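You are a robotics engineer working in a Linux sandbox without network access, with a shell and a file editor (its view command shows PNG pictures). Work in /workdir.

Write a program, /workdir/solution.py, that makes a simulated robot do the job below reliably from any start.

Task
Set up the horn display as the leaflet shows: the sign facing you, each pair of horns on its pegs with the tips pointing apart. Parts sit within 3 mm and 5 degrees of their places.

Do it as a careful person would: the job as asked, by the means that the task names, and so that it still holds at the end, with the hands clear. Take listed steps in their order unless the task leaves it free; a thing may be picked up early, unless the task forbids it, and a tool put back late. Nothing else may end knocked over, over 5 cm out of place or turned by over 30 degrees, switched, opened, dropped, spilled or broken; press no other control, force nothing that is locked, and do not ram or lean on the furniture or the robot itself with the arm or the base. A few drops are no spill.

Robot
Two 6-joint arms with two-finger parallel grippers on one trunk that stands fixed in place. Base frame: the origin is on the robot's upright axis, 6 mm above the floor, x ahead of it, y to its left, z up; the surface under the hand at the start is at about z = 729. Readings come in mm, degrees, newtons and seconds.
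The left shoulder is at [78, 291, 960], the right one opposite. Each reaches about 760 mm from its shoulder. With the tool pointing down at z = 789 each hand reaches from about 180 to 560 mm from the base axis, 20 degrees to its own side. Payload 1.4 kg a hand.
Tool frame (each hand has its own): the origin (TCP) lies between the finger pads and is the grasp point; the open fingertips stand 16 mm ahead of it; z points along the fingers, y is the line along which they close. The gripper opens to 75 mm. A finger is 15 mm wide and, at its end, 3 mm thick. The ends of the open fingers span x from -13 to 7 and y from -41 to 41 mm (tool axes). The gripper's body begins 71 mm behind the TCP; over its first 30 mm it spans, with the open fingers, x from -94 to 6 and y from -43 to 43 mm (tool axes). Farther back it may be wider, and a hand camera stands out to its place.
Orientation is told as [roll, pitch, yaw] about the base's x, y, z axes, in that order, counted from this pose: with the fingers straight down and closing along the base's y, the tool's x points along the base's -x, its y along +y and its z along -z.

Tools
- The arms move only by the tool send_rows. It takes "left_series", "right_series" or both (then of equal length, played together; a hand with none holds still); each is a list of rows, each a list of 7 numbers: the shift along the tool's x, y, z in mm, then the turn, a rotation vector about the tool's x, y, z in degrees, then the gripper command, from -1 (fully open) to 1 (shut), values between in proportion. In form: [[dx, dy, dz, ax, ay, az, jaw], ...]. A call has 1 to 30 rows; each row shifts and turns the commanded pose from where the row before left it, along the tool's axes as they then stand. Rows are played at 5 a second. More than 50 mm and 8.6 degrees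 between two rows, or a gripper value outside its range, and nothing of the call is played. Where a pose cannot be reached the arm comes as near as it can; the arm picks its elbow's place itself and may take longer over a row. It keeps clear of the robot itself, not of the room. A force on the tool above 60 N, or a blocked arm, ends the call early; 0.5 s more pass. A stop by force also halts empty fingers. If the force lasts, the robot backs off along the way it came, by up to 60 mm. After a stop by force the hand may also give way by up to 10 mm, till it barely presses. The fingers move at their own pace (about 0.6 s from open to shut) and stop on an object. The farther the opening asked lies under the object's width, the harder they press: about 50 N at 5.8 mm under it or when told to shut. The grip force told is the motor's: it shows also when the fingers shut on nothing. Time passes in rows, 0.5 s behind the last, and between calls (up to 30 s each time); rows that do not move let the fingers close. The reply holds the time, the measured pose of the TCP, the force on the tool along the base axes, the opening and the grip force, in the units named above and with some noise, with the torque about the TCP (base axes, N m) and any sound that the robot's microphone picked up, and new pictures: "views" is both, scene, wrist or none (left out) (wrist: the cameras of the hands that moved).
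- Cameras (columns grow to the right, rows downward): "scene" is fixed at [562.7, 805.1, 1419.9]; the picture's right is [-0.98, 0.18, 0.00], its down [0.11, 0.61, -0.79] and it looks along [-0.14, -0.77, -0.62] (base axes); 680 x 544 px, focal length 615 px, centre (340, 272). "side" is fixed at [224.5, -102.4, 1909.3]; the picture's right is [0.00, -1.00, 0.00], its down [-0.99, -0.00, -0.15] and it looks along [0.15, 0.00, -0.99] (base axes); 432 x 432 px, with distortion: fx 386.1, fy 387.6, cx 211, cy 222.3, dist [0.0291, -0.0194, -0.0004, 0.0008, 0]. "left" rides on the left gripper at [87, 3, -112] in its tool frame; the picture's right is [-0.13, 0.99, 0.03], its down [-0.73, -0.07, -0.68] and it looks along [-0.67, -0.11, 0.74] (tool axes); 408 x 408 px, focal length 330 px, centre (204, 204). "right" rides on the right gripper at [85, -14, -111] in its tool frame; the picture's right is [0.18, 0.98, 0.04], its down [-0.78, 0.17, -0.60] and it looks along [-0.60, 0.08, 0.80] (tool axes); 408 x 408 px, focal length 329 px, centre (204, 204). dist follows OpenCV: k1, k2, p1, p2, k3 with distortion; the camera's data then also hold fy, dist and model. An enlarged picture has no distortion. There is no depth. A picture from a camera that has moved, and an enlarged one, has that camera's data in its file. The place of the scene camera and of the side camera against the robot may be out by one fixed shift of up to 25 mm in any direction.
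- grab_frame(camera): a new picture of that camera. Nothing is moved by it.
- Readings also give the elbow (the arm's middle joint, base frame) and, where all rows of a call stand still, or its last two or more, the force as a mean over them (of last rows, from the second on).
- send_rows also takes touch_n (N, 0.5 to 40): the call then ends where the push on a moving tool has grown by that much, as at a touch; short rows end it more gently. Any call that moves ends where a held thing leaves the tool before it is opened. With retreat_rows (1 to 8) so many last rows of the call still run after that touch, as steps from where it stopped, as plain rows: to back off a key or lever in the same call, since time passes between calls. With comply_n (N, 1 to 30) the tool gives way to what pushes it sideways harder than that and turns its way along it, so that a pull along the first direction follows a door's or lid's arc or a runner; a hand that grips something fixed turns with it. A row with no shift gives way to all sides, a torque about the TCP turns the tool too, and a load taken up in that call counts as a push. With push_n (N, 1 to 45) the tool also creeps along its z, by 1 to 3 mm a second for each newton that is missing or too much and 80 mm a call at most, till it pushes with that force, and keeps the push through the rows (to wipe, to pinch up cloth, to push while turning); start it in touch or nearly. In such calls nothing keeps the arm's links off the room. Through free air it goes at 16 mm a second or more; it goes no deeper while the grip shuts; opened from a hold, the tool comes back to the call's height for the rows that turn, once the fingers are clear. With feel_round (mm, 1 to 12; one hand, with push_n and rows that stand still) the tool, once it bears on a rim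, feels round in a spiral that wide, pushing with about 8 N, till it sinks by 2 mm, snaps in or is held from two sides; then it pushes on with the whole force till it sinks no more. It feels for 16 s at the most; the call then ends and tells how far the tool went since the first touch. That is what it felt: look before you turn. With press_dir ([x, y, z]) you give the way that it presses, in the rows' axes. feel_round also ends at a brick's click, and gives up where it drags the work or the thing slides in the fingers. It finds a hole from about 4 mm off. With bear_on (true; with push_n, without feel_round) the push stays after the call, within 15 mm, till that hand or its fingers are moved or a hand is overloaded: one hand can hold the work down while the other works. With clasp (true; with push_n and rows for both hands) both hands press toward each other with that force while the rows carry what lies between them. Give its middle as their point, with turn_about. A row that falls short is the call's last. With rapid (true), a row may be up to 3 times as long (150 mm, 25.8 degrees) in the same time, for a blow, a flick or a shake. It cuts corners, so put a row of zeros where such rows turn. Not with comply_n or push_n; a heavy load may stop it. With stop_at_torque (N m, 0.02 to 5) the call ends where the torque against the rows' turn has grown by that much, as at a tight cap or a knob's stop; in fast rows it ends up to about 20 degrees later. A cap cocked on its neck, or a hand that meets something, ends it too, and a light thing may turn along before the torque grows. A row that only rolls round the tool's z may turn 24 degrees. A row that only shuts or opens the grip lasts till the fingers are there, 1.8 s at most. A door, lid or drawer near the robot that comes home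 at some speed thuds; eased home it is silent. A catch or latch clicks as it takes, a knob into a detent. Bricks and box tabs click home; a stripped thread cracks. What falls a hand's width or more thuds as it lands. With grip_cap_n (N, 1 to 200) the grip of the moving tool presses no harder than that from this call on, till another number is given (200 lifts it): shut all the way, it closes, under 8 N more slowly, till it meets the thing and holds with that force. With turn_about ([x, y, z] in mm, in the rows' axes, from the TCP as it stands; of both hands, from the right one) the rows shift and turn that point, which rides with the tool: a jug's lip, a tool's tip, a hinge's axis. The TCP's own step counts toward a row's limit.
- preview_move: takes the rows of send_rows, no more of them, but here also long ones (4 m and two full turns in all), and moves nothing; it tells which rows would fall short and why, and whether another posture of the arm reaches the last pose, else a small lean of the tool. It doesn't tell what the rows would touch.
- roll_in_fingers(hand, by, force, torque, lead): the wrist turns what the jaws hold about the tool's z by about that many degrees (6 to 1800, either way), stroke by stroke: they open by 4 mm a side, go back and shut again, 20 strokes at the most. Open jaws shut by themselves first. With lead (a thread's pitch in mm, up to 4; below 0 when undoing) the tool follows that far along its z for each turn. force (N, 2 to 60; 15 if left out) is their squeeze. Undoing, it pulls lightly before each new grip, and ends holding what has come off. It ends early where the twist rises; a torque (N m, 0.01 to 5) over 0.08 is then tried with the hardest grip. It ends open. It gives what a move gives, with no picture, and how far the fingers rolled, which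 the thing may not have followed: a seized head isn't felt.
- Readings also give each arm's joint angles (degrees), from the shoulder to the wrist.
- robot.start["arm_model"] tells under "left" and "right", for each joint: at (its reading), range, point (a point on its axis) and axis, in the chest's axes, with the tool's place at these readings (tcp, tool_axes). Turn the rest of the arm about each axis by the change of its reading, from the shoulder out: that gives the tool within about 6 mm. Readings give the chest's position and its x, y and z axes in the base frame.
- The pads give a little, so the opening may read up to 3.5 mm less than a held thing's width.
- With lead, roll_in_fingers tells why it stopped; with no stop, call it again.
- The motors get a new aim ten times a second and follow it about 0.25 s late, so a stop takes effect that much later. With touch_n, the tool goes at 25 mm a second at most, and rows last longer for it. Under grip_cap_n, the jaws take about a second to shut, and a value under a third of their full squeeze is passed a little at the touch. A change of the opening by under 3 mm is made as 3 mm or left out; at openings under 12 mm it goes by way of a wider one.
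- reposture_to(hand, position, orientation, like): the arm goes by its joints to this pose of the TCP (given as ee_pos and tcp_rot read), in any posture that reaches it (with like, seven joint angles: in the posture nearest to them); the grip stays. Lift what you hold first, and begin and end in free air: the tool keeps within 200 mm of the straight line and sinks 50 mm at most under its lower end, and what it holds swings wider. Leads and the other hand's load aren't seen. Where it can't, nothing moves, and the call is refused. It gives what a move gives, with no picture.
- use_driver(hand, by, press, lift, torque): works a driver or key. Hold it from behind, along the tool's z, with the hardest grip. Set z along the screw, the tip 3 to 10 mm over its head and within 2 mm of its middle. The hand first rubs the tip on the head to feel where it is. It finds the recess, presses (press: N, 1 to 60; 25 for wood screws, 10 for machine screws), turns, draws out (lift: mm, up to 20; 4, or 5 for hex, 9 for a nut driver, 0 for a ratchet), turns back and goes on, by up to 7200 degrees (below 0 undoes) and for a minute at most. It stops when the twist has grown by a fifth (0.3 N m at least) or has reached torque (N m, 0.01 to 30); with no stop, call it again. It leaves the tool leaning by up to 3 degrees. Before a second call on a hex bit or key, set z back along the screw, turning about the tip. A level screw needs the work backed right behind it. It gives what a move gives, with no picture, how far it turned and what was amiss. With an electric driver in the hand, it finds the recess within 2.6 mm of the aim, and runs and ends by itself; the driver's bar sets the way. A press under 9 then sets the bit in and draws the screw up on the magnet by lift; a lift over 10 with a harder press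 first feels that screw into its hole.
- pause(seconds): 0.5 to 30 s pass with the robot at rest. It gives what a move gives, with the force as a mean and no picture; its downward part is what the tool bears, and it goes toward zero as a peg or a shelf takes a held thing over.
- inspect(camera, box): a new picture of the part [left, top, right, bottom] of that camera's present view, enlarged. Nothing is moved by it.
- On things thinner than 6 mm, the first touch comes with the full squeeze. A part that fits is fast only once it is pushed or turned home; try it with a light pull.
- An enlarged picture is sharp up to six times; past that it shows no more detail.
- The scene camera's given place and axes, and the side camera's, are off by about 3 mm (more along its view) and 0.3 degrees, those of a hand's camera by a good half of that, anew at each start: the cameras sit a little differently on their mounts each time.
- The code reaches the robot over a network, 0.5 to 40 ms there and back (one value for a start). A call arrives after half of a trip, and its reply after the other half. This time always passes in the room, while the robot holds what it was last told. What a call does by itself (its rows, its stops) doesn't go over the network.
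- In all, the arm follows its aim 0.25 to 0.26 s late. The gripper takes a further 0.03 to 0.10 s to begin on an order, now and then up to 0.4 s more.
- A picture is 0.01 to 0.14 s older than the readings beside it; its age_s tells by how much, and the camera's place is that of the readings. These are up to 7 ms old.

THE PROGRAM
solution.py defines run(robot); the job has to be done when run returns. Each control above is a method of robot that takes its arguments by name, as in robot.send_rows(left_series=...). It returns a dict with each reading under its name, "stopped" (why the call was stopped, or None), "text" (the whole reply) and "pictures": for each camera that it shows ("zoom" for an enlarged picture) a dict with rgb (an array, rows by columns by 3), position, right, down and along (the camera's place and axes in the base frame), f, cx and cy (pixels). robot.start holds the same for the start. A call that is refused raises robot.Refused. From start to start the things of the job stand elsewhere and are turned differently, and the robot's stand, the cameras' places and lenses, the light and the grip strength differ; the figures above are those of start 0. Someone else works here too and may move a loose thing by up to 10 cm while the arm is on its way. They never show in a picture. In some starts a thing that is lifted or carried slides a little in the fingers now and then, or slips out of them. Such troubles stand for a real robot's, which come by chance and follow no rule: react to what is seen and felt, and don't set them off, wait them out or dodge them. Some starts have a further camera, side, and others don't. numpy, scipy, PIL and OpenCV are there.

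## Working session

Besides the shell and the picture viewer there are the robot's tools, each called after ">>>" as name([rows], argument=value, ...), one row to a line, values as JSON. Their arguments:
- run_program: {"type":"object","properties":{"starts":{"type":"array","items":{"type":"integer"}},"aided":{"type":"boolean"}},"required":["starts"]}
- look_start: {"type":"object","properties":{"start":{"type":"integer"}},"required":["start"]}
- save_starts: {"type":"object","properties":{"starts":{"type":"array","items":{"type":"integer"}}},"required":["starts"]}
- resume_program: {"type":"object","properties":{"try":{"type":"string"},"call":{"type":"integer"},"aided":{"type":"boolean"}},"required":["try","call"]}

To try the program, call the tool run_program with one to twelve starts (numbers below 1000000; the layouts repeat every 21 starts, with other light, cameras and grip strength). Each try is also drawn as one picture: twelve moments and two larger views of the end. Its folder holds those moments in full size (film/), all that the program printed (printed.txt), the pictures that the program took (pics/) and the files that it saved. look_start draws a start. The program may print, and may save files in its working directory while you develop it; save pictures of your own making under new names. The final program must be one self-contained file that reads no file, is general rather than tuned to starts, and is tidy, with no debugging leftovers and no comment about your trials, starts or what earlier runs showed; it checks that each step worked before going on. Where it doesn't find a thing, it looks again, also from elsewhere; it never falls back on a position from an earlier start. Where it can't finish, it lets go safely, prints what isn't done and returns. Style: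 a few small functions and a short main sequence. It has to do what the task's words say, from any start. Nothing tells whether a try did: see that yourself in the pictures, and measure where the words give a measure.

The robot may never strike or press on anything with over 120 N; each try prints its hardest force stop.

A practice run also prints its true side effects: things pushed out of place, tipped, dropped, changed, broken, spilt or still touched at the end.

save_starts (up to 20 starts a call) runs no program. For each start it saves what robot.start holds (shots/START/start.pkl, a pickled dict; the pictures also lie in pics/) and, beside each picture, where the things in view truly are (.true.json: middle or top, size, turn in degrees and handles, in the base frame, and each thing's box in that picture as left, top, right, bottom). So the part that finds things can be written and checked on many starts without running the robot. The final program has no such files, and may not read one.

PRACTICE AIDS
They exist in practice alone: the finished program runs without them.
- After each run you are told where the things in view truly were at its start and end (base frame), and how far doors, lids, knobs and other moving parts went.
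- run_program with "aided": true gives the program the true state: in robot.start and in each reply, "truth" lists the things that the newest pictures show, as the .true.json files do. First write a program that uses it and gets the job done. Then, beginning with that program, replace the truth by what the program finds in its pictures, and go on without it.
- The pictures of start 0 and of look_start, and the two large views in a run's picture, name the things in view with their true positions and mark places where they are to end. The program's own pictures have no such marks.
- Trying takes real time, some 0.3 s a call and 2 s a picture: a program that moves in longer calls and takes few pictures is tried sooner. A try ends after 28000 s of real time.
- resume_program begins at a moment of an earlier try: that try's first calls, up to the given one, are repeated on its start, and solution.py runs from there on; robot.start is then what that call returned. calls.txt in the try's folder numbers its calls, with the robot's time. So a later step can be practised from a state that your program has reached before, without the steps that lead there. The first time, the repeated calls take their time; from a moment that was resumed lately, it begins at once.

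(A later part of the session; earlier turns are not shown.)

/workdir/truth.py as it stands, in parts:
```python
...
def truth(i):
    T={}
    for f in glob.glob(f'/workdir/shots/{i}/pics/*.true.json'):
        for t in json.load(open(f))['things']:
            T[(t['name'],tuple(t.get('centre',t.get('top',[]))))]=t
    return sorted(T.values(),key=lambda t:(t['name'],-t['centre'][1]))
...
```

```bash
cd /workdir && cat src/cell.py src/calib.py
```

```text
# ---------------------------------------------------------------- the workplace
class Trouble(Exception):
    """A step did not work out."""


class Cell:
    """The robot and all that is known about its surroundings."""

    def __init__(self, robot):
        self.robot, self.random = robot, np.random.default_rng(1)
        self.arms = [Arm(robot, hand) for hand in SHOULDER]
        self.cameras = {name: camera_pose(picture) for name, picture in robot.start["pictures"].items()
                        if name not in SHOULDER}
        stand = Shape([box((-300, 115), (-420, 420), (0, 905)), box((-140, 20), (-45, 45), (0, 2000))])
        self.fixtures = [Frame(np.eye(4), stand)]
        self.unknown = [Frame(np.eye(4), Shape([box((0, 1200), (-1200, 1200), (0, 925)),
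                                                box((640, 1200), (-1200, 1200), (0, 1010))]))]
        self.things, self.mounted, self.base, self.mat, self.scale = [], [], None, None, 1.0
        self.bare_spots = np.zeros((0, 3))

    def other(self, arm):
        return self.arms[arm is self.arms[0]]

    def nearer_arm(self, point):
        return min(self.arms, key=lambda arm: norm(point - SHOULDER[arm.hand]))

    def shape(self, kind):
        return kit_shape(kind, round(self.scale, 4))

    def grounded(self, points):
        """The points let down onto the mat or the bench beside it."""
        on_mat = self.mat.shape.distance(apply(inv(self.mat.world), points.reshape(-1, 3)) * [1, 1, 0] - Z) < 0
        levels = self.mat.world[2, 3] - MAT_THICK * self.scale * ~on_mat
        return points * [1, 1, 0] + levels.reshape(points.shape[:-1] + (1,)) * Z

    def obstacles(self, *but):
        return [thing for thing in self.things + self.fixtures + self.unknown if thing not in but]

    def blank_view(self, source):
        """What an arm's camera, or a fixed one of this name, would now have before it."""
        fixed = source in self.cameras
        camera = Frame(self.cameras[source]) if fixed else Frame(source.mount, parent=source.tool)
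        return View(self.robot.start["pictures"][source if fixed else source.hand], camera,
                    [part for arm in self.arms for part in arm.parts()])

    def view(self, source, points=None):
        """A new picture, enlarged round the points if there are any."""
        fixed, window = source in self.cameras, self.blank_view(source).window(points)
        picture = self.robot.inspect(camera=source if fixed else source.hand, box=window)["pictures"]["zoom"]
        if not fixed:
            source.sense(camera_pose(picture) @ inv(source.told_mount))
        blank = self.blank_view(source)
        return View(picture, blank.camera, blank.screens)


class Router:
    """Finds a way between two postures that keeps the arm and its load clear of everything."""

    LEVERS = np.array([9, 9, 7, 5, 4, 4])

    def __init__(self, cell, arm, goal):
        self.arm, self.random, self.ends = arm, cell.random, np.array([arm.posture, goal])
        self.obstacles = cell.obstacles(arm.held) + cell.other(arm).parts()
        self.end_balls = arm.balls(self.ends, arm.opening, arm.held)
        self.end_gaps = clearance(self.end_balls[:, :, None], self.obstacles)

    def leg(self, a, b):
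        """Closely spaced postures from a to b, their gaps, and how many in a row are wide enough."""
        postures = np.linspace(a, b, int(norm((b - a) * self.LEVERS) / 14) + 3)
        balls = self.arm.balls(postures, self.arm.opening, self.arm.held)
        gaps = clearance(balls[:, :, None], self.obstacles)
        floor = np.minimum(self.end_gaps - 1, 1)[:, None]
        needed = np.minimum((floor + 0.08 * norm(balls - self.end_balls[:, None])).min(0), 18)
        return postures, gaps.min(1), np.append((gaps >= needed).all(1), False).argmin()

    def is_free(self, a, b):
        postures, _, free = self.leg(a, b)
        return free == len(postures)

    def branch(self, path):
        """The path with one more free leg, mostly upward and toward the shoulder."""
        T = true_frames(self.arm.hand, path[-1], self.arm.flaws)[-1] @ self.arm.bias
        ways = [Z, Z, -T[:3, 2], unit(SHOULDER[self.arm.hand] - T[:3, 3])]
        shift = unit(self.random.random(4) ** 2 @ ways + self.random.normal(0, 0.15, 3)) * self.random.uniform(30, 200)
        q, room = self.arm.reach(pose(shift) @ T)
        if room < 2 or self.random.random() < 0.25:
            q = path[-1] + self.random.random(6) * (self.arm.rest - path[-1]) + self.random.normal(0, 10, 6)
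        postures, _, free = self.leg(path[-1], np.clip(q, LOW + 2, HIGH - 2))
        return path + [postures[free - 1]] if free > 2 else path

    def find(self):
        trees = [[[end]] for end in self.ends]
        for attempt in range(600):
            tree, facing = trees[attempt % 2], trees[1 - attempt % 2]
            if attempt:
                tree.append(self.branch(tree[int(len(tree) * self.random.random() ** 2)]))
            nearest = min(facing, key=lambda path: norm((path[-1] - tree[-1][-1]) * self.LEVERS))
            for path in (nearest, facing[-1]):
                if self.is_free(tree[-1][-1], path[-1]):
                    return self.shortened((tree[-1] + path[::-1])[::-1 if attempt % 2 else 1])
        raise Trouble("no free way was found for the arm")

    def shortened(self, stops):
        legs, at = [], 0
        while at < len(stops) - 1:
            to = next(i for i in range(len(stops) - 1, at, -1) if i == at + 1 or self.is_free(stops[at], stops[i]))
            legs.append(self.leg(stops[at], stops[to])[:2])
            at = to
        return map(np.concatenate, zip(*legs))


def travel(cell, arm, goal):
    """Take the arm to a posture, slowly where it is near things."""
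    if abs(goal - arm.posture).max() > 0.7:
        postures, gaps = Router(cell, arm, goal).find()
        stopped = arm.follow(postures, np.clip(1.6 * ndimage.minimum_filter1d(gaps, 5), 14, 46))
        if stopped:
            raise Trouble(f"the {arm.hand} arm was stopped: {stopped}")


def rest(cell, arm):
    travel(cell, arm, arm.rest)


def face(cell, arm, points, distance, earlier=(), facing=Z):
    """Turn the arm's camera on the points, otherwise than in earlier views; tells whether it could."""
    centre, count, random = points.mean(0), 4000, cell.random
    R = rot(random.uniform(-70, 70, (count, 3)) * [1, 1, 0]) @ rot(np.outer(random.uniform(0, 360, count), Z)) @ DOWN
    stretch = 1 + 0.8 * random.random(count) ** 2
    aims = apply(arm.mount, np.outer(distance * stretch, unit([0, -0.2, 1])))
    T = pose(centre, R) @ pose(-aims)
    postures, room = arm.reach(T)
    cameras = T @ arm.mount
    sights, novelty = unit(cameras[:, :3, 3] - centre), np.full(count, 2.0)
    for view in earlier:
        novelty = np.minimum(novelty, np.minimum(2 * norm(sights - unit(view.eye - centre)), 1)
                             + np.minimum(norm(cameras[:, :3, 0] - view.camera.world[:3, 0]), 1))
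    merit = 0.5 * novelty + np.minimum(sights @ facing, 0.8) - 0.6 * stretch - norm(postures - arm.posture) / 900
    order = np.flatnonzero(room > 6)[np.argsort(-merit[room > 6])][:400]
    obstacles = cell.obstacles(arm.held) + cell.other(arm).parts()
    if len(order):
        order = order[clearance(arm.balls(postures[order], arm.opening, arm.held), obstacles) > 25][:30]
    view = cell.blank_view(arm)
    for i in order:
        tool = Frame(T[i], arm.tool.shape)
        view.camera.parent, view.screens = tool, [tool] + obstacles[-5:]
        merit[i] += view.sees(points, cell.things).mean()
    if len(order):
        travel(cell, arm, postures[order[merit[order].argmax()]])
    return len(order) > 0

# ---------------------------------------------------------------- calibrating on the base
def best_fit(views, shape, guesses, sigma, scene=()):
    """The best of some guessed poses after fitting, with the share of its edges that were met."""
    trials = [Frame(T, shape) for T in guesses]
    marks = [fit(views, [trial], {trial: sigma}, scene)[0] for trial in trials]
    shares = [share * count / (count + 10) for share, count in marks]
    return (trials[np.argmax(shares)].T, max(shares)) if trials else (None, 0.0)


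def find_base(cell):
    """The base's rough pose, from the fixed cameras or else from the hands'."""
    shape, bench = base_shape(), pose((500, 0, 760))
    tiles, stances = tiling(bench, (-160, 160), (-340, 340), 8), spun(np.eye(4), range(-28, 29, 4))
    spots = [None] * len(cell.cameras) + [(0, y, 0) for y in (100, -100, 250, -250, 0, 0)]
    found = []
    for source, spot in zip(list(cell.cameras) + cell.arms * 3, spots):
        if spot is None or face(cell, source, apply(bench, [spot]), 480):
            views = [cell.view(source, None if spot else tiles.reshape(-1, 3))]
            found.append(best_fit(views, shape, search(views, shape, stances, tiles, spread=9), (8, 8, 20, 1, 1, 2)))
            if found[-1][1] > 0.55:
                break
            if spot:
                rest(cell, source)
    T, share = max(found, key=lambda pair: pair[1])
    if share < 0.3:
        raise Trouble("the base was not found")
    cell.base = Frame(pose(T[:3, 3], rot(Z * heading(T))), shape, kind="base")
    cell.things, cell.mounted = [cell.base], [cell.base]


def apparent_base(cell, view):
    """Where the base seems to be to a camera whose own pose is only roughly known."""
    base = cell.base
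    stances, tiles = spun(pose(R=base.T[:3, :3]), range(-9, 10, 3)), tiling(base.T, (-60, 60), (-60, 60), 5)
    guesses = [base.T] + search([view], base.shape, stances, tiles, spread=8, most=3)
    return best_fit([view], base.shape, guesses, (6, 6, 12, 3, 3, 2), cell.things[1:])[0]


class Sighting:
    """A hand camera's view with the arm's readings, and the directions in which it saw landmarks."""

    def __init__(self, cell, arm):
        self.view, self.arm = cell.view(arm), arm
        self.sensed, self.posture, self.marks = arm.sensed, arm.posture, {}

    def measure(self, cell, thing, guess):
        seen, view = Frame(guess, thing.shape), self.view
        others = [other for other in cell.things if other is not thing]
        share, count = fit([view], [seen], {seen: loose(3, 0.5)}, others, 12)[0]
        points = thing.shape.outline(apply(inv(seen.T), view.eye))[:, :3]
        self.marks.pop(thing, None)
        if share > 0.42 and count > 0.3 * len(points):
            points = points[view.sees(apply(seen.T, points), others)]
            points = points[np.linspace(0, len(points) - 1, 12).astype(int)]
            self.marks[thing] = points / cell.scale, unit(apply(inv(view.camera.world) @ seen.T, points))


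def adjust(cell, sightings):
    """Find the arms' flaws, the things' poses and the kit's scale that best explain the sightings."""
    poses = np.array([thing.T for thing in cell.things])
    data = [[np.array(column) for column in zip(*[(s.sensed, s.posture, cell.things.index(thing), *marks)
                                                  for s in sightings if s.arm is arm for thing, marks in s.marks.items()])]
            for arm in cell.arms]

    def unpack(x):
        moves = x[49:].reshape(-1, 4)
        moved = pose(poses[:, :3, 3] + 50 * moves[:, :3], rot(10 * moves[:, 3:] * Z) @ poses[:, :3, :3])
        return x[:48].reshape(2, 4, 6) * FLAW_SIZES, 1 + 0.04 * x[48], moved

    def misses(x):
        (flaws, scale, moved), found = unpack(x), [x]
        for arm, own, columns in zip(cell.arms, flaws, data):
            if columns:
                sensed, postures, which, landmarks, rays = columns
                seen = apply(inv(arm.corrected(sensed, postures, own) @ arm.mount) @ moved[which], landmarks * scale)
                miss = (seen - rays * norm(seen)[..., None]).reshape(len(seen), -1) / 1.2
                found.append((miss / (1 + norm(miss)[:, None] ** 2 / 9) ** 0.35).ravel())
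        return np.concatenate(found)

    known = np.r_[np.ravel([arm.flaws / np.maximum(FLAW_SIZES, 1e-9) for arm in cell.arms]), (cell.scale - 1) / 0.04]
    flaws, cell.scale, moved = unpack(optimize.least_squares(misses, np.r_[known, np.zeros(4 * len(poses))], max_nfev=12, ftol=1e-3).x)
    for thing, T in zip(cell.things, moved):
        thing.T, thing.shape = T, cell.shape(thing.kind)
    for arm, own in zip(cell.arms, flaws):
        arm.flaws = own
        arm.sense(arm.sensed)
    for s in sightings:
        s.view.camera.parent.T = s.arm.corrected(s.sensed, s.posture, s.arm.flaws)


def refine(cell, sightings):
    """Measure every known thing anew in every sighting, and adjust to that."""
    for sighting, thing in itertools.product(sightings, cell.things):
        sighting.measure(cell, thing, thing.T)
    adjust(cell, sightings)


def calibrate_mount(arm, pictures):
    """Where the hand's camera truly sits, from the edges of the open fingers."""
    camera = Frame(arm.told_mount)
    fit([View(picture, camera) for picture in pictures], [Frame(np.eye(4), hand_shape(FULL_OPEN))],
        {camera: (2, 2, 3, 0.2, 0.2, 0.2)})
    arm.mount = camera.T


def calibrate_fixed_camera(cell, name):
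    """Where a fixed camera truly is among the known things; it is given up if they can't be made out."""
    views = [cell.view(name, thing.corners) for thing in cell.things[:6]]
    pivot = Frame(cell.base.T)
    camera = Frame(inv(apparent_base(cell, cell.view(name, cell.base.middle + 250 * SPHERE))) @ cell.cameras[name], parent=pivot)
    for view in views:
        view.camera = camera
    for sigma in (loose(4, 1), loose(1.5, 0.3)):
        marks = fit(views, cell.things, {pivot: sigma}, cell.things, 12)
    cell.cameras[name] = camera.world
    if marks.prod(1).sum() < 0.3 * marks[:, 1].sum() + 20:
        del cell.cameras[name]


def calibrate(cell):
    """Look at the base from many sides with each hand, and learn from that how the arms err."""
    sightings = []
    for arm in cell.arms:
        arm.set_jaw(FULL_OPEN)
        calibrate_mount(arm, [cell.robot.grab_frame(camera=arm.hand)["pictures"][arm.hand]])
        rest(cell, arm)
    find_base(cell)
    for arm in cell.arms:
        rest(cell, cell.other(arm))
        own = []
        for _ in range(12):
            points = apply(cell.base.T, cell.base.shape.edges[::8, :3] * [1, 1, 0] + Z)
            if sum(bool(s.marks) for s in own) < 8 and face(cell, arm, points, 340, [s.view for s in own]):
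                own.append(Sighting(cell, arm))
                own[-1].measure(cell, cell.base, apparent_base(cell, own[-1].view))
                if len(own) % 3 == 0:
                    adjust(cell, sightings + own)
        if sum(bool(s.marks) for s in own) < 4:
            raise Trouble(f"the {arm.hand} hand's camera could not make out the base")
        sightings += own
    adjust(cell, sightings)
    refine(cell, sightings)
    return sightings
```

```bash
cd /workdir && cat src/survey.py src/main.py
```

```text
# ---------------------------------------------------------------- finding the parts
KIT = {"shelf": 2, "sign": 1, "side": 2, "horn": 12}
HORN_BALANCE = np.array([2.0, 0, 19.0])


def resting(shape, turns, gap=0.0):
    """Poses with these turns in which the shape's middle is over the origin and its lowest point at gap."""
    T = pose(R=turns)
    return pose(-apply(T, [shape.middle])[:, 0] * [1, 1, 0] + np.outer(gap - apply(T, shape.corners)[..., 2].min(1), Z)) @ T


def lying(horn):
    """How a horn's shape lies, rolled by each eighth of a turn."""
    rolls = [resting(horn, rot(np.outer(range(60, 125), Y)) @ rot(Z * roll)) for roll in range(0, 360, 45)]
    return np.array([poses[apply(poses, [HORN_BALANCE])[:, 0, 2].argmin()] for poses in rolls])


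def stances_of(kind, shape):
    """The ways in which a part may stand or lie: for each, its poses and how far it may differ from them."""
    upright, level, tipped = np.eye(3)[None], (2, 2, 2, 0.2, 0.2, 2), (2, 2, 4, 5, 5, 12)
    if kind == "horn":
        return [(spun(np.eye(4), range(0, 360, 15)), (1.5, 1.5, 1.5, 0.2, 0.2, 6)), (spun(lying(shape), range(0, 360, 15)), tipped)]
    return [(spun(resting(shape, upright, 8.0 * (kind == "shelf")), np.linspace(0, 360 if kind == "side" else 180, 60, False)), level)]


def nearest_views(cell, views, thing, most=6):
    """The views that show the thing best."""
    points = carried(thing.world, thing.shape.balls)[::3, :3]
    others = [other for other in cell.things if other is not thing]
    merits = [view.sees(points, others).mean() * min(view.f / norm(view.eye - thing.middle), 1.3) for view in views]
    return [views[i] for i in np.argsort(merits)[::-1][:most] if merits[i] > 0.1]


def fit_in_views(cell, views, thing, sigma, scene):
    """Fit the thing to the views that show it best; returns the share of its edges met in them."""
    views = nearest_views(cell, views, thing)
    fit(views, [thing], {thing: sigma}, scene, 12, 1.0)
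    marks = np.zeros((len(views), 2))
    for mark, view in zip(marks, views):
        seen = Frame(thing.T, thing.shape)
        mark[:] = fit([view], [seen], {seen: loose(1, 0.3)}, [other for other in scene if other is not thing], 4)[0]
    return marks.prod(1).sum() / (marks[:, 1].sum() + 15)


def overlaps(thing, others):
    return clearance(carried(thing.world, thing.shape.balls), others) < -2.5


def candidates(cell, views, kind, tiles, wanted, variants=1):
    """Parts of a kind that the views show apart from the known things, the surest first, with their marks."""
    shape, found, chosen = cell.shape(kind), [], []
    for stances, sigma in stances_of(kind, shape):
        sure = [thing for mark, thing in chosen if mark > 0.55]
        if len(sure) >= wanted:
            break
        most = 5 * (wanted - len(sure)) + 5
        for T in search(views, shape, stances, cell.grounded(tiles), cell.things + sure, 5, most, variants):
            thing = Frame(T, shape, kind=kind)
            if not overlaps(thing, sure):
                found.append((fit_in_views(cell, views, thing, sigma, cell.things + sure), thing))
                sure += [thing] * int(found[-1][0] > 0.55 and variants == 1)
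        chosen = []
        for mark, thing in sorted(found, key=lambda pair: -pair[0]):
            if not overlaps(thing, cell.things + [other for _, other in chosen]):
                chosen.append((mark, thing))
    return chosen


def find_leaflet(cell, views):
    """The leaflet, which leans back behind the base."""
    shape, foot = leaflet_shape(), cell.base.T @ pose((145, 0, -26))
    stances = spun(pose(R=foot[:3, :3] @ rot(-60 * Y)), range(-24, 25, 2))
    guesses = search(views, shape, stances, tiling(foot, (-70, 110), (-200, 200), 5), spread=7, most=3)
    return Frame(best_fit(views, shape, guesses, (4, 4, 2, 1, 1, 1), cell.things)[0], shape, kind="leaflet")


def stand_under(thing, level):
    """Room for the low holders or battens on which a board is delivered."""
    height, margin = {"shelf": (7, (4, 0)), "sign": (12, (9, -40)), "side": (14, (-22, 8))}[thing.kind]
    x, y = (span(0, size) for size in np.ptp(thing.shape.corners, axis=0)[:2] + 2 * np.array(margin))
    return Frame(thing.T, Shape([box(x, y, level - thing.T[2, 3] + np.array([0, height]))]))


def sweep(cell, earlier=()):
    """Sightings of the whole bench, each half by its own hand."""
    sightings = []
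    for arm, side in zip(cell.arms[::-1], (-1, 1)):
        for x, y in ((-140, 120), (50, 170), (90, 310), (-130, 300), (-100, 440), (100, 450)):
            points = apply(cell.base.T, (x, side * y, 1) + box((-60, 0, 60), (-70, 0, 70), [0]))
            for _ in range(2):
                if face(cell, arm, points, 360, [s.view for s in [*earlier, *sightings[-1:]]]):
                    sightings.append(Sighting(cell, arm))
        rest(cell, arm)
    return sightings


def close_views(cell, points, distance, count=2, facing=Z):
    """Enlarged views of the points from several sides, by the nearer hand."""
    arm, views = cell.nearer_arm(points.mean(0)), []
    rest(cell, cell.other(arm))
    while len(views) < count and face(cell, arm, points, distance, views, facing):
        views.append(cell.view(arm, points))
    return views


def examine(cell, kind, point, reach):
    """The likeliest part of a kind within reach of a point, and its mark, from a close look."""
    extent = reach + cell.shape(kind).radius
    views = close_views(cell, point + box((-extent, 0, extent), (-extent, 0, extent), [0]), 130 + 1.6 * extent, 3)
    found = candidates(cell, views, kind, tiling(pose(point), (-reach, reach), (-reach, reach), 3), 1, 4) if views else []
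    return found[0] if found else (0.0, None)


def find_parts(cell, sightings, kind):
    """Add all parts of a kind to the known things; doubtful ones get a closer look."""
    tiles = tiling(cell.base.T, (-240, 260), (-550, 550), 4) if kind == "horn" else tiling(cell.base.T, (-240, 130), (-400, 400), 6)
    missing = KIT[kind]
    for _ in range(3):
        for mark, thing in candidates(cell, [s.view for s in sightings], kind, tiles, missing)[:missing + 3]:
            if mark < 0.45 or kind == "horn" and (mark < 0.55 or thing.T[2, 2] < 0.9):
                mark, thing = examine(cell, kind, thing.middle, 20)
            if mark > 0.43:
                cell.things.append(thing)
                missing -= 1
            if not missing:
                return
        sightings += sweep(cell, sightings)
    print(f"Not found: {missing} of the {kind} parts.")


def turn_lettering(cell, views, sign):
    """Turn the sign's frame so that the face with the lettering looks along its -x."""
    lettered = []
    for side in (-1, 1):
        points = apply(sign.T, box([side * SIGN_THICK], np.linspace(-100, 100, 60), np.linspace(28, 50, 8)) * cell.scale)
        contrasts = []
        for view in views:
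            seen = points[view.sees(points, cell.things, sign)]
            if len(seen) > 150 and side * unit(view.eye - sign.middle) @ sign.T[:3, 0] > 0.25:
                dark, light = np.percentile(view.sample(view.project(seen))[:, 0], (30, 93)) + 10
                contrasts.append(light / dark)
        lettered.append(np.median(contrasts or [1.5]))
    if lettered[1] > lettered[0]:
        sign.T = sign.T @ turn(Z * 180)


COLOURS = {"black": (0.22, 0.22, 0.23), "red": (0.65, 0.2, 0.2), "gold": (0.95, 0.72, 0.25),
           "green": (0.3, 0.55, 0.3), "white": (0.95, 0.95, 0.93), "blue": (0.25, 0.38, 0.75)}


def tint(cell, views, thing, points, grey_points):
    """The colour at the points against that at some neutral points, as logarithms."""
    found = []
    for view in views:
        groups = [group[view.sees(group, [t for t in cell.things if t is not thing])] for group in (points, grey_points)]
        if min(map(len, groups)) > 2:
            own, grey = (np.log(np.median(view.sample(view.project(group)), 0) + 6.0) for group in groups)
            found.append(own - grey)
    return np.median(found or [np.zeros(3)], 0)


def name_colours(tints, each):
    """Names for the tints, with each colour used so many times at most."""
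    names = list(COLOURS) * each
    misses = (np.array(tints)[:, None] - np.log([COLOURS[name] for name in names])) @ CONTRAST
    return [names[j] for j in optimize.linear_sum_assignment(norm(misses) ** 2)[1]]


def colour_horns(cell, views):
    horns, tints = [thing for thing in cell.things if thing.kind == "horn"], []
    for horn in horns:
        around = cell.grounded(circle(horn.middle, 55, 40)[:, :3]) + Z
        tints.append(tint(cell, nearest_views(cell, views, horn), horn, apply(horn.T, horn.shape.rings[5:20, :3]), around))
    for horn, colour in zip(horns, name_colours(tints, 2)):
        horn.colour = colour


def read_leaflet(cell, views, leaflet):
    """The colours of the six pairs in the leaflet's plan: front row first, left before right."""
    plan = Frame(leaflet.T @ pose(PLAN_AT + Z), plan_shape())
    views = views + close_views(cell, plan.middle + 1.4 * (plan.corners - plan.middle) + 5 * Z, 280, 2, plan.T[:3, 2])
    if fit_in_views(cell, views, plan, loose(3, 1), cell.things) < 0.45:
        raise Trouble("the leaflet's plan could not be read")
    views, paper = nearest_views(cell, views, plan), apply(plan.T, box([49], np.linspace(-60, 60, 30), [0]))
    pairs = [box(span(x, 8), [y + d for y in pair for d in (-4, 4)], [0]) * PLAN_SCALE for x in ROW_X for pair in (PEG_Y[:2], PEG_Y[2:])]
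    return name_colours([tint(cell, views, leaflet, apply(plan.T, points), paper) for points in pairs], 1)


def note_bare_spots(cell, views):
    """Remember the spots on the bench that some view shows to be plain and bare."""
    spots = cell.grounded(apply(cell.base.T, box(range(-215, 100, 15), range(-480, 481, 15), [0])))
    patches = spots[:, None] + np.vstack([circle(Z, radius, 20)[:, :3] for radius in (8, 16, 24)])
    bare = np.zeros(len(spots), bool)
    for view in views:
        near = np.flatnonzero(~bare & view.sees(spots + Z, cell.things))
        shades = np.log(view.sample(view.project(patches[near])) + 10.0) @ CONTRAST
        bare[near] = (np.ptp(shades, axis=1) < (0.3, 0.12, 0.16)).all(1) if len(near) else False
    level = np.ptp(cell.grounded(patches)[..., 2], axis=1) == 0
    cell.bare_spots = np.unique(np.vstack([cell.bare_spots, spots[bare & level]]), axis=0)


def survey(cell):
    """Calibrate, find every part and read the leaflet; returns the colours of the six pairs."""
    sightings = calibrate(cell)
    bounds = [box((-900, 900), y, (-300, 900)) for y in ((-900, -630), (700, 900))]
    bench = box((-260, 600), (-700, 700), (-90, -(MAT_DEPTH + MAT_THICK) * cell.scale))
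    cell.mat = Frame(pose(np.array([-58, 0, -MAT_DEPTH]) * cell.scale), mat_shape().scaled(cell.scale), cell.base)
    cell.fixtures += [Frame(np.eye(4), Shape(bounds + [bench]), cell.base), cell.mat]
    sightings += sweep(cell)
    for kind in ("shelf", "sign", "side"):
        find_parts(cell, sightings, kind)
    refine(cell, sightings)
    refine(cell, sightings)
    views = [s.view for s in sightings]
    fit(views, [cell.mat], {cell.mat: (6, 6, 0.3, 0, 0, 0.5)}, cell.things)
    leaflet = find_leaflet(cell, views)
    cell.things.append(leaflet)
    cell.unknown = [Frame(cell.base.T, Shape([box((-260, 600), (-700, 700), (-90, 55))]))]
    find_parts(cell, sightings, "horn")
    cell.unknown = [stand_under(thing, cell.mat.world[2, 3]) for thing in cell.things if thing.kind in ("shelf", "sign", "side")]
    for name in list(cell.cameras):
        calibrate_fixed_camera(cell, name)
    for sign in (thing for thing in cell.things if thing.kind == "sign"):
        turn_lettering(cell, views, sign)
    colour_horns(cell, [s.view for s in sightings])
    note_bare_spots(cell, views)
    return read_leaflet(cell, views, leaflet)

# ---------------------------------------------------------------- the job
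Place = collections.namedtuple("Place", "name kind colour poses")


def places(cell, colours):
    """Where the parts belong, in the leaflet's order."""
    def at(x, y, z, *headings):
        return cell.base.T @ pose(np.array([x, y, z]) * cell.scale, rot(np.outer(headings, Z)))

    levels = (0, STEP_Z[0] + SHELF_THICK, STEP_Z[1] + SHELF_THICK)
    found = [Place(f"{name} side", "side", "", at(SLOT_X, y, 0, 0)) for name, y in (("left", SLOT_Y), ("right", -SLOT_Y))]
    found += [Place(f"{name} shelf", "shelf", "", at(ROW_X[row], 0, levels[row], 0, 180)) for name, row in (("lower", 1), ("upper", 2))]
    found += [Place("sign", "sign", "", at(SLOT_X + NOTCH_X, 0, NOTCH_Z - SIGN_CUT, 0))]
    for row, peg in itertools.product((2, 1, 0), (0, 3, 1, 2)):
        colour = colours[2 * row + peg // 2]
        found.append(Place(f"{('left', 'right')[peg % 2]} {colour} horn", "horn", colour,
                           at(ROW_X[row], PEG_Y[peg], levels[row], (90, -90)[peg % 2])))
    return found
```

```bash
cd /workdir && cat src/plan.py; cat t6.py; cat dev.py; cat devwrap.py; ls
```

```text
# ---------------------------------------------------------------- choosing grips
GRIP = np.dtype([("pose", float, (4, 4)), ("width", float), ("cost", float)])
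SPARE = {"side": 26, "sign": 24, "shelf": 16, "horn": 11}
HOVER = {"side": (0, 0, 32), "sign": (0, 0, 42), "shelf": (-10, 0, 30), "horn": (0, 0, 26)}
STAND_OFF = 50.0
Move = collections.namedtuple("Move", "cost arm grip target how next_grip", defaults=[None] * 5)
NO_MOVE = Move(np.inf)


def grips_at(spots, headings, pitches, depth):
    """Grips with level jaws on spots (x, y, z, width, cost), so far ahead of the tool's origin."""
    rows = np.array([(*spot, a, b) for spot in spots for a in headings for b in pitches], float)
    T = pose(rows[:, :3], rot(rows[:, 5:6] * Z) @ rot(rows[:, 6:] * Y) @ DOWN) @ pose(-depth * Z)
    return np.rec.fromarrays([T, rows[:, 3], rows[:, 4]], GRIP)


@functools.lru_cache(maxsize=None)
def all_grips(cell, arm, kind):
    """The grips that fit a kind of part, cheaper where they hold it better."""
    k, fan = np.array([cell.scale] * 4 + [1]), range(-112, 113, 8)
    if kind == "side":
        faces = [(x, 0, z, SIDE_THICK, (x / 45) ** 2) for x, z in (
            (-40, 18), (-15, 20), (0, 40), (0, 62), (20, 40), (20, 62), (45, 30), (45, 60), (52, 85), (52, 108))]
        sets = [grips_at(faces * k, (0, 180), fan, 4),
                grips_at([(NOTCH_X, 0, z, 27, 2.5) for z in (96, 112)] * k, (90, 270), fan, 12)]
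    elif kind == "sign":
        faces = [(0, y, z, SIGN_THICK, (y / 80) ** 2) for y in range(-120, 121, 20) for z in (25, 42, 58)]
        sets = [grips_at(faces * k, (90, 270), fan, 4)]
    elif kind == "shelf":
        edges = [(0, y, z, SHELF_WIDTH, (y / 50) ** 2) for y in range(-90, 91, 15) for z in (-4, -2)]
        sets = [grips_at(edges * k, (90, 270), range(-60, 61, 5), 9)]
    else:
        heights = np.array([13, 18, 25, 33])
        centres, radii = horn_line(heights / HORN_HEIGHT)
        sets = [grips_at(np.column_stack([centres, 2 * radii, (heights / 20) ** 2]) * k, range(0, 360, 12), range(-120, 121, 6), 9)]
    grips = np.concatenate(sets).view(np.recarray)
    upper = arm.hand_balls[:, 2] < -15
    part = [Frame(np.eye(4), cell.shape(kind))]
    return grips[clearance(carried(grips.pose, arm.opened(grips.width)[:, upper]), part) > 1]


def rate(cell, arm, thing, poses, grips, quick=False):
    """The cost of having the thing in each grip at each pose: high where joints or fingers have little room."""
    T, lift = poses[:, None] @ grips.pose, HOVER[thing.kind][2] * Z
    stations = [pose(lift) @ T] if quick else [pose(lift) @ T, pose(lift / 2) @ T] + [
        T @ pose(-back * Z) for back in (0, 0.4 * STAND_OFF, STAND_OFF)]
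    postures, room = arm.reach(np.array(stations))
    room = room.min(0)
    costs = np.where(room > 1, grips.cost + 8 / np.maximum(room, 1), np.inf)
    at, which = np.nonzero(room > 1)
    if not quick:
        obstacles = cell.obstacles(thing) + cell.other(arm).parts(cell.other(arm).rest)
        gaps = np.full(len(at), 30.0)
        for station in (2, 0, 1, 3, 4):
            live, spare = gaps > -1, SPARE[thing.kind] * (station > 1)
            if live.any():
                balls = arm.balls(postures[station, at[live], which[live]], grips.width[which[live]] + spare)
                gaps[live] = np.minimum(gaps[live], clearance(balls, obstacles, 12))
        costs[at, which] += np.where(gaps > -1, 6 * np.exp(-gaps / 2), np.inf)
    return costs


def usable(cell, arm, thing, T, grips=None):
    """The grips that work on the thing at a pose, with the cost of that added."""
    grips = (all_grips(cell, arm, thing.kind) if grips is None else grips).copy()
    if len(grips):
        grips.cost = rate(cell, arm, thing, T[None], grips)[0]
    return grips[np.isfinite(grips.cost)]


def some(cell, grips, count=50):
    """A varied choice among the cheaper grips."""
    return grips[np.argsort(grips.cost - 0.8 * cell.random.gumbel(size=len(grips)))[:count]]


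def relays(cell, thing, giver, first, taker, second, poses):
    """The most promising poses for changing from one of the first grips to one of the second, with all costs."""
    if not (len(first) and len(second) and len(poses)):
        return []
    sides = (giver, first), (taker, second)
    hopes = sum(rate(cell, arm, thing, poses, grips, True).min(1) for arm, grips in sides)
    poses = poses[np.argsort(hopes)[:24]]
    return zip(poses, *(rate(cell, arm, thing, poses, grips) for arm, grips in sides))


def plan_hand_over(cell, thing, giver, first, taker, second):
    """The cheapest way to pass the thing from hand to hand in the air."""
    first, second, random, best = some(cell, first), some(cell, second), cell.random, NO_MOVE
    R = rot(random.normal(0, 25, (500, 3))) @ rot(np.outer(random.uniform(0, 360, 500), Z))
    poses = pose(random.uniform((300, -130, 960), (560, 130, 1130), (500, 3)), R) @ pose(-thing.shape.middle)
    poses = poses[clearance(carried(poses, thing.shape.balls), cell.obstacles(thing)) > 25]
    for T, giving, taking in relays(cell, thing, giver, first, taker, second, poses):
        js = np.flatnonzero(np.isfinite(taking))
        if not len(js):
            continue
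        stations = np.array([T @ second.pose[js] @ pose(-back * Z) for back in (0, STAND_OFF)])
        balls = taker.balls(taker.reach(stations)[0], second.width[js] + SPARE[thing.kind])
        for i in np.argsort(giving)[:12]:
            if giving[i] + taking.min() < best.cost:
                parts = giver.parts(giver.reach(T @ first.pose[i])[0], first.width[i] + SPARE[thing.kind])
                gaps = clearance(balls, parts, 60).min(0)
                costs = giving[i] + taking[js] + np.where(gaps > 12, 600 / gaps ** 2, np.inf)
                best = cheapest([best, Move(costs.min(), giver, first[i], T, "hand over", second[js[costs.argmin()]])])
    return best


def plan_set_down(cell, thing, giver, first, taker, second, stances):
    """The cheapest way to set the thing down in one of the stances and take it anew."""
    spots = cell.bare_spots[clearance(np.insert(cell.bare_spots + 15 * Z, 3, 0, 1)[:, None],
                                      [other for other in cell.things if other is not thing], 50) > 42]
    if not len(spots):
        return NO_MOVE
    first, second = some(cell, first), some(cell, second)
    poses = pose(cell.random.choice(spots, 500)) @ cell.random.choice(spun(stances, range(0, 360, 10)), 500)
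    return cheapest(Move(giving.min() + taking.min(), giver, first[giving.argmin()], T, "set down")
                    for T, giving, taking in relays(cell, thing, giver, first, taker, second, poses))


def cheapest(moves):
    return min(moves, key=lambda move: move.cost, default=NO_MOVE)


def standable(arm, grips):
    """The grips with which a horn can be stood up, at worst tipped so little that it rights itself.

    Returns them with the cost of that tipping added, and the tipping as poses.
    """
    tips = np.arange(0, 22, 3)
    axes = unit(np.cross(grips.pose[:, :3, 2], -Z))
    tipped = pose(np.multiply.outer(HORN_GIRTH[0] * np.sin(np.radians(tips)), Z)[:, None],
                  rot(np.multiply.outer(tips, axes).reshape(-1, 3)).reshape(len(tips), -1, 3, 3))
    balls = carried(tipped @ grips.pose, arm.opened(grips.width))
    gaps = (balls[..., 2] - balls[..., 3]).min(-1)
    choice = ((tips[:, None] / 10) ** 2 + 6 * np.exp(-gaps / 2)).argmin(0), np.arange(len(grips))
    grips = grips.copy()
    grips.cost += (tips[choice[0]] / 10) ** 2
    return grips[gaps[choice] > 1], tipped[choice][gaps[choice] > 1]


def plan_horn_regrip(cell, horn, entries, exits):
    """Stand the horn where it can be taken to its peg; else anywhere; else lay it where it can be stood up."""
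    upright = [(arm, standable(arm, all_grips(cell, arm, "horn"))[0]) for arm in cell.arms]
    anyhow = [option for option, (_, grips) in zip(upright, exits) if len(grips)]
    moves = []
    for extra, options in ((0, exits), (7, anyhow)):
        for (giver, first), (taker, second) in itertools.product(entries, options):
            if len(first) and cheapest(moves).cost > extra + first.cost.min() + 3:
                real, tipped = standable(giver, first)
                pretended = real.copy()
                pretended.pose = tipped @ real.pose
                move = plan_set_down(cell, horn, giver, pretended, taker, second, np.eye(4))
                if move.arm:
                    i = abs(pretended.pose - move.grip.pose).sum((1, 2)).argmin()
                    moves.append(move._replace(cost=move.cost + extra, grip=real[i], target=move.target @ tipped[i]))
    for (giver, first), (taker, second) in itertools.product(entries, upright):
        if len(first) and cheapest(moves).cost > 14 + first.cost.min():
            move = plan_set_down(cell, horn, giver, first, taker, second[second.pose[:, 2, 2] > -0.75], lying(horn.shape)[[2, 6]])
            moves.append(move._replace(cost=move.cost + 9))
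    return cheapest(moves)


def plan(cell, thing, goal):
    """The next move that brings a thing, loose or in a hand, toward its goal."""
    holders = [arm for arm in cell.arms if arm.held is thing]
    if holders:
        entries = [(arm, np.rec.fromarrays([[inv(thing.T)], [arm.opening], [0]], GRIP)) for arm in holders]
    else:
        entries = [(arm, usable(cell, arm, thing, thing.T)) for arm in cell.arms]
    best = cheapest(Move(grips.cost.min(), arm, grips[grips.cost.argmin()], T, "mount")
                    for arm, first in entries for T in goal for grips in [usable(cell, arm, thing, T, first)] if len(grips))
    if best.cost < 5 + 3 * len(holders):
        return best
    exits = [(arm, usable(cell, arm, thing, goal[0])) for arm in cell.arms]
    if thing.kind == "horn":
        other = plan_horn_regrip(cell, thing, entries, exits)
    else:
        other = cheapest(plan_hand_over(cell, thing, *entry, *exit) for entry in entries for exit in exits if entry[0] is not exit[0])
    return cheapest([best, other._replace(cost=other.cost + 1)])
# offline planner test on the true layouts
from dev import *
def fake_cell(i):
    r=Fake(i);c=Cell(r);T=truth(i);B,c.scale=true_base(T);s=c.scale
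    c.base=Frame(B,c.shape('base'),kind='base');c.things=[c.base]+true_things(T)
    bounds = [box((-900, 900), y, (-300, 900)) for y in ((-900, -630), (700, 900))]
    bench = box((-260, 600), (-700, 700), (-90, -(MAT_DEPTH + MAT_THICK) * s))
    c.mat = Frame(pose(np.array([-58, 0, -MAT_DEPTH]) * s), mat_shape().scaled(s), c.base)
    c.fixtures += [Frame(np.eye(4), Shape(bounds + [bench]), c.base), c.mat]
    c.things.append(Frame(B@pose((140,0,-26),rot(-Y*60)),leaflet_shape(),kind='leaflet'))
    c.unknown=[stand_under(t,c.mat.world[2,3]) for t in c.things if t.kind in('shelf','sign','side')]
    for t in c.things:
        if t.kind=='horn' and t.tilt>20:
            L=lying(t.shape);t.T=pose(c.grounded(t.middle[None])[0],rot(Z*c.random.uniform(0,360)))@L[abs(np.degrees(np.arccos(L[:,2,2]))-t.tilt).argmin()]
    sp=c.grounded(apply(B, box(range(-215, 100, 15), range(-480, 481, 15), [0])));pa=sp[:,None]+circle(Z,24,20)[:,:3]
    c.bare_spots=sp[(np.ptp(c.grounded(pa)[...,2],axis=1)==0)&(clearance(np.insert(sp,3,20,1)[:,None],c.unknown)>0)]
    return c
if __name__=='__main__':
  for i in map(int,sys.argv[1:]):
    c=fake_cell(i);t0=time.time();out=[]
    for a in c.arms: rest(c,a)
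    for P in places(c,['white','blue','gold','green','black','red']):
        opts=[t for t in c.things if t.kind==P.kind and t not in c.mounted and (P.kind!='horn' or t.colour==P.colour)]
        if not opts: continue
        m,t=min(((plan(c,t,P.poses),t) for t in opts),key=lambda x:x[0].cost);o=P.kind[:2]*(P.kind!='horn')+'_'*int(t.T[2,2]<.9)
        for k in range(5):
            if m.cost==np.inf: o+='FAIL%s'%t.middle[:2].round();break
            o+='%s%s%.0f'%(m.arm.hand[0].upper(),m.how[0].replace('m',''),m.cost);t.T=m.target
            if m.how=='mount': break
            if m.how=='hand over':
                b=c.other(m.arm);g=usable(c,b,t,P.poses[0],np.rec.array(np.array([m.next_grip],GRIP)));o+='(%.0f)'%m.next_grip.cost;break
            m=plan(c,t,P.poses)
        t.T=P.poses[0];c.mounted.append(t);out.append(o)
    print(i,' '.join(out),'t%.0f'%(time.time()-t0),flush=True)
import os
os.environ['OPENBLAS_NUM_THREADS']='1'
import pickle,json,glob,time,sys
for _f in 'head geom kin shapes vision hand arm cell calib survey plan act main'.split():
    if os.path.exists(f'/workdir/src/{_f}.py'): exec(compile(open(f'/workdir/src/{_f}.py').read(),f'/workdir/src/{_f}.py','exec'))
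exec(open('/workdir/explib.py').read())
from mont import mont
from truth import truth,start
cv2.setNumThreads(1)
def load(n): return pickle.load(open(glob.glob(f'/workdir/runs/{n}/log.pkl')[0],'rb'))
def bgr(p): return np.ascontiguousarray(p['rgb'][...,::-1])
def draw(v,things,scene=(),k=1,g=1):
    im=cv2.resize((255*(v.rgb[...,::-1]/255)**g).astype('u1'),None,fx=k,fy=k,interpolation=cv2.INTER_CUBIC)
    for t in things:
        W=t.world;P=apply(W,t.shape.outline(apply(inv(W),v.eye))[:,:3]);P=P[v.sees(P,scene if t in scene else [t,*scene],t)]
        for u in (v.project(P)+.5)*k-.5: cv2.circle(im,tuple(np.round(u*16).astype(int)),16,(255,255,0),-1,cv2.LINE_AA,4)
    return im
class End(BaseException): pass
def calls(run):
    f=open(f'/workdir/runs/{run}/rec.pkl','rb');yield pickle.load(f)
    while True:
        try: yield pickle.load(f)
        except Exception: return
class Replay:
    replay=True
    class Refused(Exception): pass
    def __init__(s,run,upto=1e9): s.it=calls(run);s.start=s.last=next(s.it);s.n=0;s.upto=upto;s.truth=s.start.get('truth')
    def __getattr__(s,name):
        if name[0]=='_': raise AttributeError(name)
        def call(**k):
            c=next(s.it,None)
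            if c is None or s.n>=s.upto: raise End()
            if c[0]!=name: print('DIVERGED',s.n,name,c[0]);raise End()
            r=c[2]
            if isinstance(r,str): raise s.Refused(r)
            s.n+=1
            for p in r['pictures'].values(): p['rgb']=cv2.imdecode(p['rgb'],1)
            if 'time_s' in r: s.last=r
            if r.get('truth'): s.truth=r['truth']
            return r
        return call
def replay(run,upto=1e9,patch='',quiet=False):
    """runs that try's own solution.py on its record; returns its globals"""
    G={};exec(compile(open(f'/workdir/runs/{run}/solution.py').read(),f'/workdir/runs/{run}/solution.py','exec'),G);G['_lf']=open(os.devnull,'w') if quiet else sys.stdout;G['draw']=draw;exec(patch,G)
    try: G['run'](Replay(run,upto))
    except End: pass
    return G
class Fake:
    """kinematic stand-in for the robot"""
    class Refused(Exception): pass
    def __init__(s,i): s.start=start(i);s.r=dict(s.start);s.T={h:rd(s.r,h) for h in SHOULDER};s.rows=0
    def send_rows(s,**k):
        for h in SHOULDER:
            for row in k.get(h+'_series',[]):
                assert norm(np.array(row[:3]))<=50 and norm(np.array(row[3:6]))<=8.6,row
                s.T[h]=s.T[h]@step(np.array(row[:6]));s.r[h+'_grip_width']=(1-row[6])*37.5;s.rows+=1
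            q=solve_arm(h,s.T[h])[0];g=1 if h=='left' else -1
            s.r[h+'_ee_pos']=s.T[h][:3,3];s.r[h+'_tcp_rot']=Rotation.from_matrix(s.T[h][:3,:3]@DOWN).as_euler('xyz',degrees=True);s.r[h+'_joint angles']=[-g*q[0],q[1],0,q[2]+90,q[3]+90,g*q[4]+90,g*q[5]]
        s.rows+=3;return s.r
    def inspect(s,camera,box): return {'pictures':{'zoom':s.start['pictures'][camera]}}
def true_base(T):
    sg=[t for t in T if 'sign' in t['name']][0];s=sg['size'][0]/288;R=rot(Z*(sg['yaw']-90));return pose(sg['centre']-Z*36*s+R@[120*s,0,19.5*s],R),s
def true_things(T):
    s=[t for t in T if 'sign' in t['name']][0]['size'][0]/288;out=[]
    for t in T:
        k=[k for k in ('side','shelf','sign','horn') if k in t['name']][0];R=rot(Z*(t['yaw']+90))
        f=Frame(pose(t['centre']-R@{'side':Z*65,'shelf':Z*0.9,'sign':Z*36,'horn':np.array([3.9,0,32.6])}[k]*s,R),kit_shape(k,s),kind=k);f.tilt=t['tilt'];f.colour=t['name'].split()[0];out.append(f)
    return out
def compare(things,T):
    tr=true_things(T);A=np.array([t.middle for t in tr]);B=np.array([t.middle for t in things]);M=np.eye(4)
    for lim in (40,10,5):
        D=norm(apply(M,A)[:,None]-B);j=D.argmin(1);ok=D.min(1)<lim;a,b=A[ok],B[j[ok]];R=Rotation.align_vectors(b-b.mean(0),a-a.mean(0))[0].as_matrix();M=pose(b.mean(0)-R@a.mean(0),R)
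    D=norm(apply(M,A)[:,None]-B);return D.min(1),[things[j] for j in D.argmin(1)],tr,M

# ---- development wrapper: records every call so that the try can be replayed offline
import pickle as _pk, time as _tm, traceback as _tb, os as _os
cv2.setNumThreads(1)
np.set_printoptions(precision=1,suppress=True,linewidth=200)
_lf=None
def log(*a):
    global _lf
    if _lf is None: _lf=open('log.txt','w')
    print('[%d]'%REC.n,*[round(float(x),2) if isinstance(x,(float,np.floating)) else x for x in a],file=_lf,flush=True)
class Rec:
    def __init__(s,robot):
        s.robot=robot;s.start=robot.start;s.Refused=robot.Refused;s.n=0;s.f=open('rec.pkl','wb');_pk.dump(robot.start,s.f);s.last=robot.start;s.truth=robot.start.get('truth')
    def __getattr__(s,name):
        def call(**k):
            try: r=getattr(s.robot,name)(**k)
            except s.Refused as e:
                _pk.dump((name,k,str(e)),s.f);s.f.flush();log('REFUSED',e);raise
            s.n+=1
            d=dict(r);d['pictures']={c:{**p,'rgb':cv2.imencode('.png',p['rgb'],[16,1])[1]} for c,p in r.get('pictures',{}).items()}
            _pk.dump((name,k,d),s.f);s.f.flush()
            if 'time_s' in r: s.last=r
            if r.get('truth'): s.truth=r['truth']
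            return r
        return call
def run(robot):
    global REC
    REC=robot if type(robot).__name__=='Replay' else Rec(robot);t=_tm.time()
    try: main(REC)
    except Exception:
        if type(robot).__name__=='Replay': raise
        log(_tb.format_exc());print(_tb.format_exc()[-400:])
    import resource
    print('calls',REC.n,'real %.0f cpu %.0f MB %.0f'%(_tm.time()-t,_tm.process_time(),resource.getrusage(0).ru_maxrss/1e3))
__pycache__
build.sh
dev.py
devwrap.py
exp1.py
exp2.py
exp3.py
exp4.py
explib.py
mont.py
pics
runs
shots
solution.py
src
start0
t1.py
t2.py
t3.py
t4.py
t5.py
t6.py
t7.py
t8.py
tmp
truth.py
```

View /workdir/start0/pics/000_scene.png

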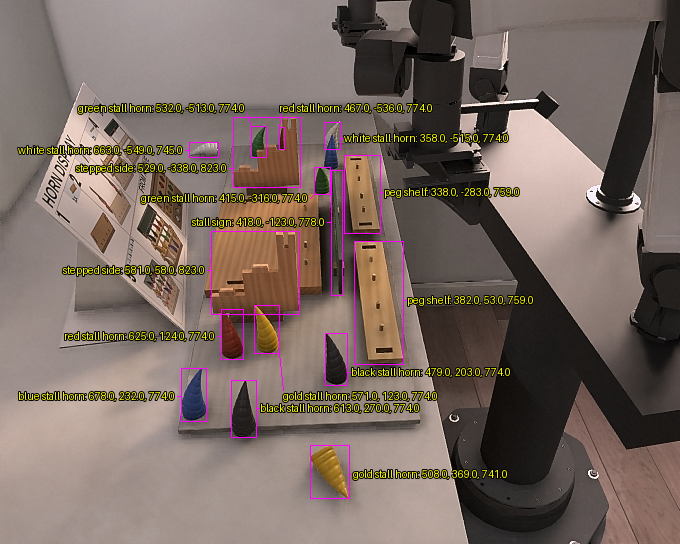

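```bash
cd /workdir && cat exp4.py; cat truth.py; cat explib.py; python - <<'E'
from truth import *
for t in truth(0)[:7]: print(t)
E
```

```text
def main(robot):
    global cell,S,SV,FV
    cell=Cell(robot)
    S=calibrate(cell)
    log('scale',cell.scale*288,'base',cell.base.T[:3,3],heading(cell.base.T),[s.landmarks is not None for s in S])
    for a in cell.arms: log(a.flaws.ravel())
    cell.fixtures.append(Frame(cell.base.T,Shape([box((-600,600),y,(-300,900)) for y in((-900,-620),(660,900))])))
    SV=[];FV=[]
    for arm,side in zip(cell.arms[::-1],(-1,1)):
        for y in (150,330,500):
            for x in (-140,60):
                own=[]
                for k in range(2):
                    if face(cell,arm,apply(cell.base.T,box((x-60,x,x+60),(side*y-70,side*y,side*y+70),[1])),360,own):
                        SV.append(Sighting(cell,arm));own.append(SV[-1].view)
        P=apply(cell.base.T,box([178],(-190,-125,-60),(0,30,60)))
        if face(cell,arm,P,330,facing=unit([-1,0,1])): SV.append(Sighting(cell,arm))
        rest(cell,arm)
    for c in cell.cameras:
        for y in (0,-350,350): FV.append((c,cell.view(c,apply(cell.base.T,box((-220,150),(y-220,y+220),[0])))))
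import json,glob,pickle,numpy as np
def truth(i):
    T={}
    for f in glob.glob(f'/workdir/shots/{i}/pics/*.true.json'):
        for t in json.load(open(f))['things']:
            T[(t['name'],tuple(t.get('centre',t.get('top',[]))))]=t
    return sorted(T.values(),key=lambda t:(t['name'],-t['centre'][1]))
def start(i): return pickle.load(open(f'/workdir/shots/{i}/start.pkl','rb'))
import pickle,time
np.set_printoptions(precision=1,suppress=True,linewidth=200)
def rd(r,h): return pose(r[h+'_ee_pos'],Rotation.from_euler('xyz',r[h+'_tcp_rot'],degrees=True).as_matrix()@DOWN)
def campose(p): return pose(p['position'],np.array([p['right'],p['down'],p['along']]).T)
def tool(p,tilt=0,az=0,roll=0,lean=0): return pose(p,rot(Z*az)@rot(-Y*tilt)@rot(X*lean)@rot(Z*roll)@DOWN)
class Ex:
    def __init__(s,robot):
        s.robot=robot;s.r=robot.start;s.C={h:rd(s.r,h) for h in SHOULDER};s.j={h:-1 for h in SHOULDER};s.log=[]
    def go(s,h,T,jaw=None,v=40,**k):
        if jaw is not None: s.j[h]=jaw
        q,m=solve_arm(h,T)
        if m<0: print('unreachable',T[:3,3],q); return False
        d=offset(s.C[h],T);n=int(max(1,np.ceil(max(norm(d[:3])/v,norm(d[3:])/8))))
        P=between(s.C[h],T,np.arange(n+1)/n);rows=[list(map(float,w))+[s.j[h]] for w in offset(P[:-1],P[1:])]
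        for i in range(0,n,30): s.r=s.robot.send_rows(**{h+'_series':rows[i:i+30]},**k)
        s.C[h]=T
        if s.r['stopped']: print(s.r['stopped'])
        return True
    def pic(s,c,box=None,tag=''):
        r=s.robot.grab_frame(camera=c) if box is None else s.robot.inspect(camera=c,box=[int(b) for b in box])
        p=list(r['pictures'].values())[0]
        s.log.append(dict(cam=c,pic=p,tag=tag,zoom=box,r={k:v for k,v in s.r.items() if k not in('pictures','text')},keys=list(r.keys())))
        return p
    def zoom(s,c,pt,mm,tag=''):
        p=s.robot.start['pictures'][c];T=campose(p)
        if c in SHOULDER: T=rd(s.r,c)@inv(rd(s.robot.start,c))@T
        v=apply(inv(T),[pt])[0];u=v[:2]/v[2]*p['f']+[p['cx'],p['cy']];w=mm/v[2]*p['f']/2
        H,W=p['rgb'].shape[:2];w=min(w,H/2);u=np.clip(u,w,[W-w,H-w])
        return s.pic(c,[u[0]-w,u[1]-w,u[0]+w,u[1]+w],tag)
    def save(s): pickle.dump(dict(start=s.robot.start,log=s.log),open('log.pkl','wb'))
{'name': 'black stall horn', 'centre': [613.0, 270.0, 774.0], 'size': [32.0, 40.0, 68.0], 'yaw': 154.0, 'tilt': 0, 'foot_top_z': [740.0, 808.0], 'box': [299, 225, 322, 264]}
{'name': 'black stall horn', 'centre': [479.0, 203.0, 774.0], 'size': [32.0, 40.0, 68.0], 'yaw': -156.0, 'tilt': 0, 'foot_top_z': [740.0, 808.0], 'box': [251, 158, 276, 209]}
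{'name': 'blue stall horn', 'centre': [678.0, 232.0, 774.0], 'size': [32.0, 40.0, 68.0], 'yaw': 124.0, 'tilt': 0, 'foot_top_z': [740.0, 808.0], 'box': [275, 255, 295, 289]}
{'name': 'gold stall horn', 'centre': [508.0, 369.0, 741.0], 'size': [32.0, 40.0, 68.0], 'yaw': -162.0, 'tilt': 111, 'foot_top_z': [707.0, 775.0], 'box': [354, 160, 408, 189]}
{'name': 'gold stall horn', 'centre': [571.0, 123.0, 774.0], 'size': [32.0, 40.0, 68.0], 'yaw': -146.0, 'tilt': 0, 'foot_top_z': [740.0, 808.0], 'box': [203, 216, 224, 266]}
{'name': 'green stall horn', 'centre': [415.0, -316.0, 774.0], 'size': [32.0, 40.0, 68.0], 'yaw': -17.0, 'tilt': 0, 'foot_top_z': [740.0, 808.0]}
{'name': 'green stall horn', 'centre': [532.0, -513.0, 774.0], 'size': [32.0, 40.0, 68.0], 'yaw': 92.0, 'tilt': 0, 'foot_top_z': [740.0, 808.0]}
```

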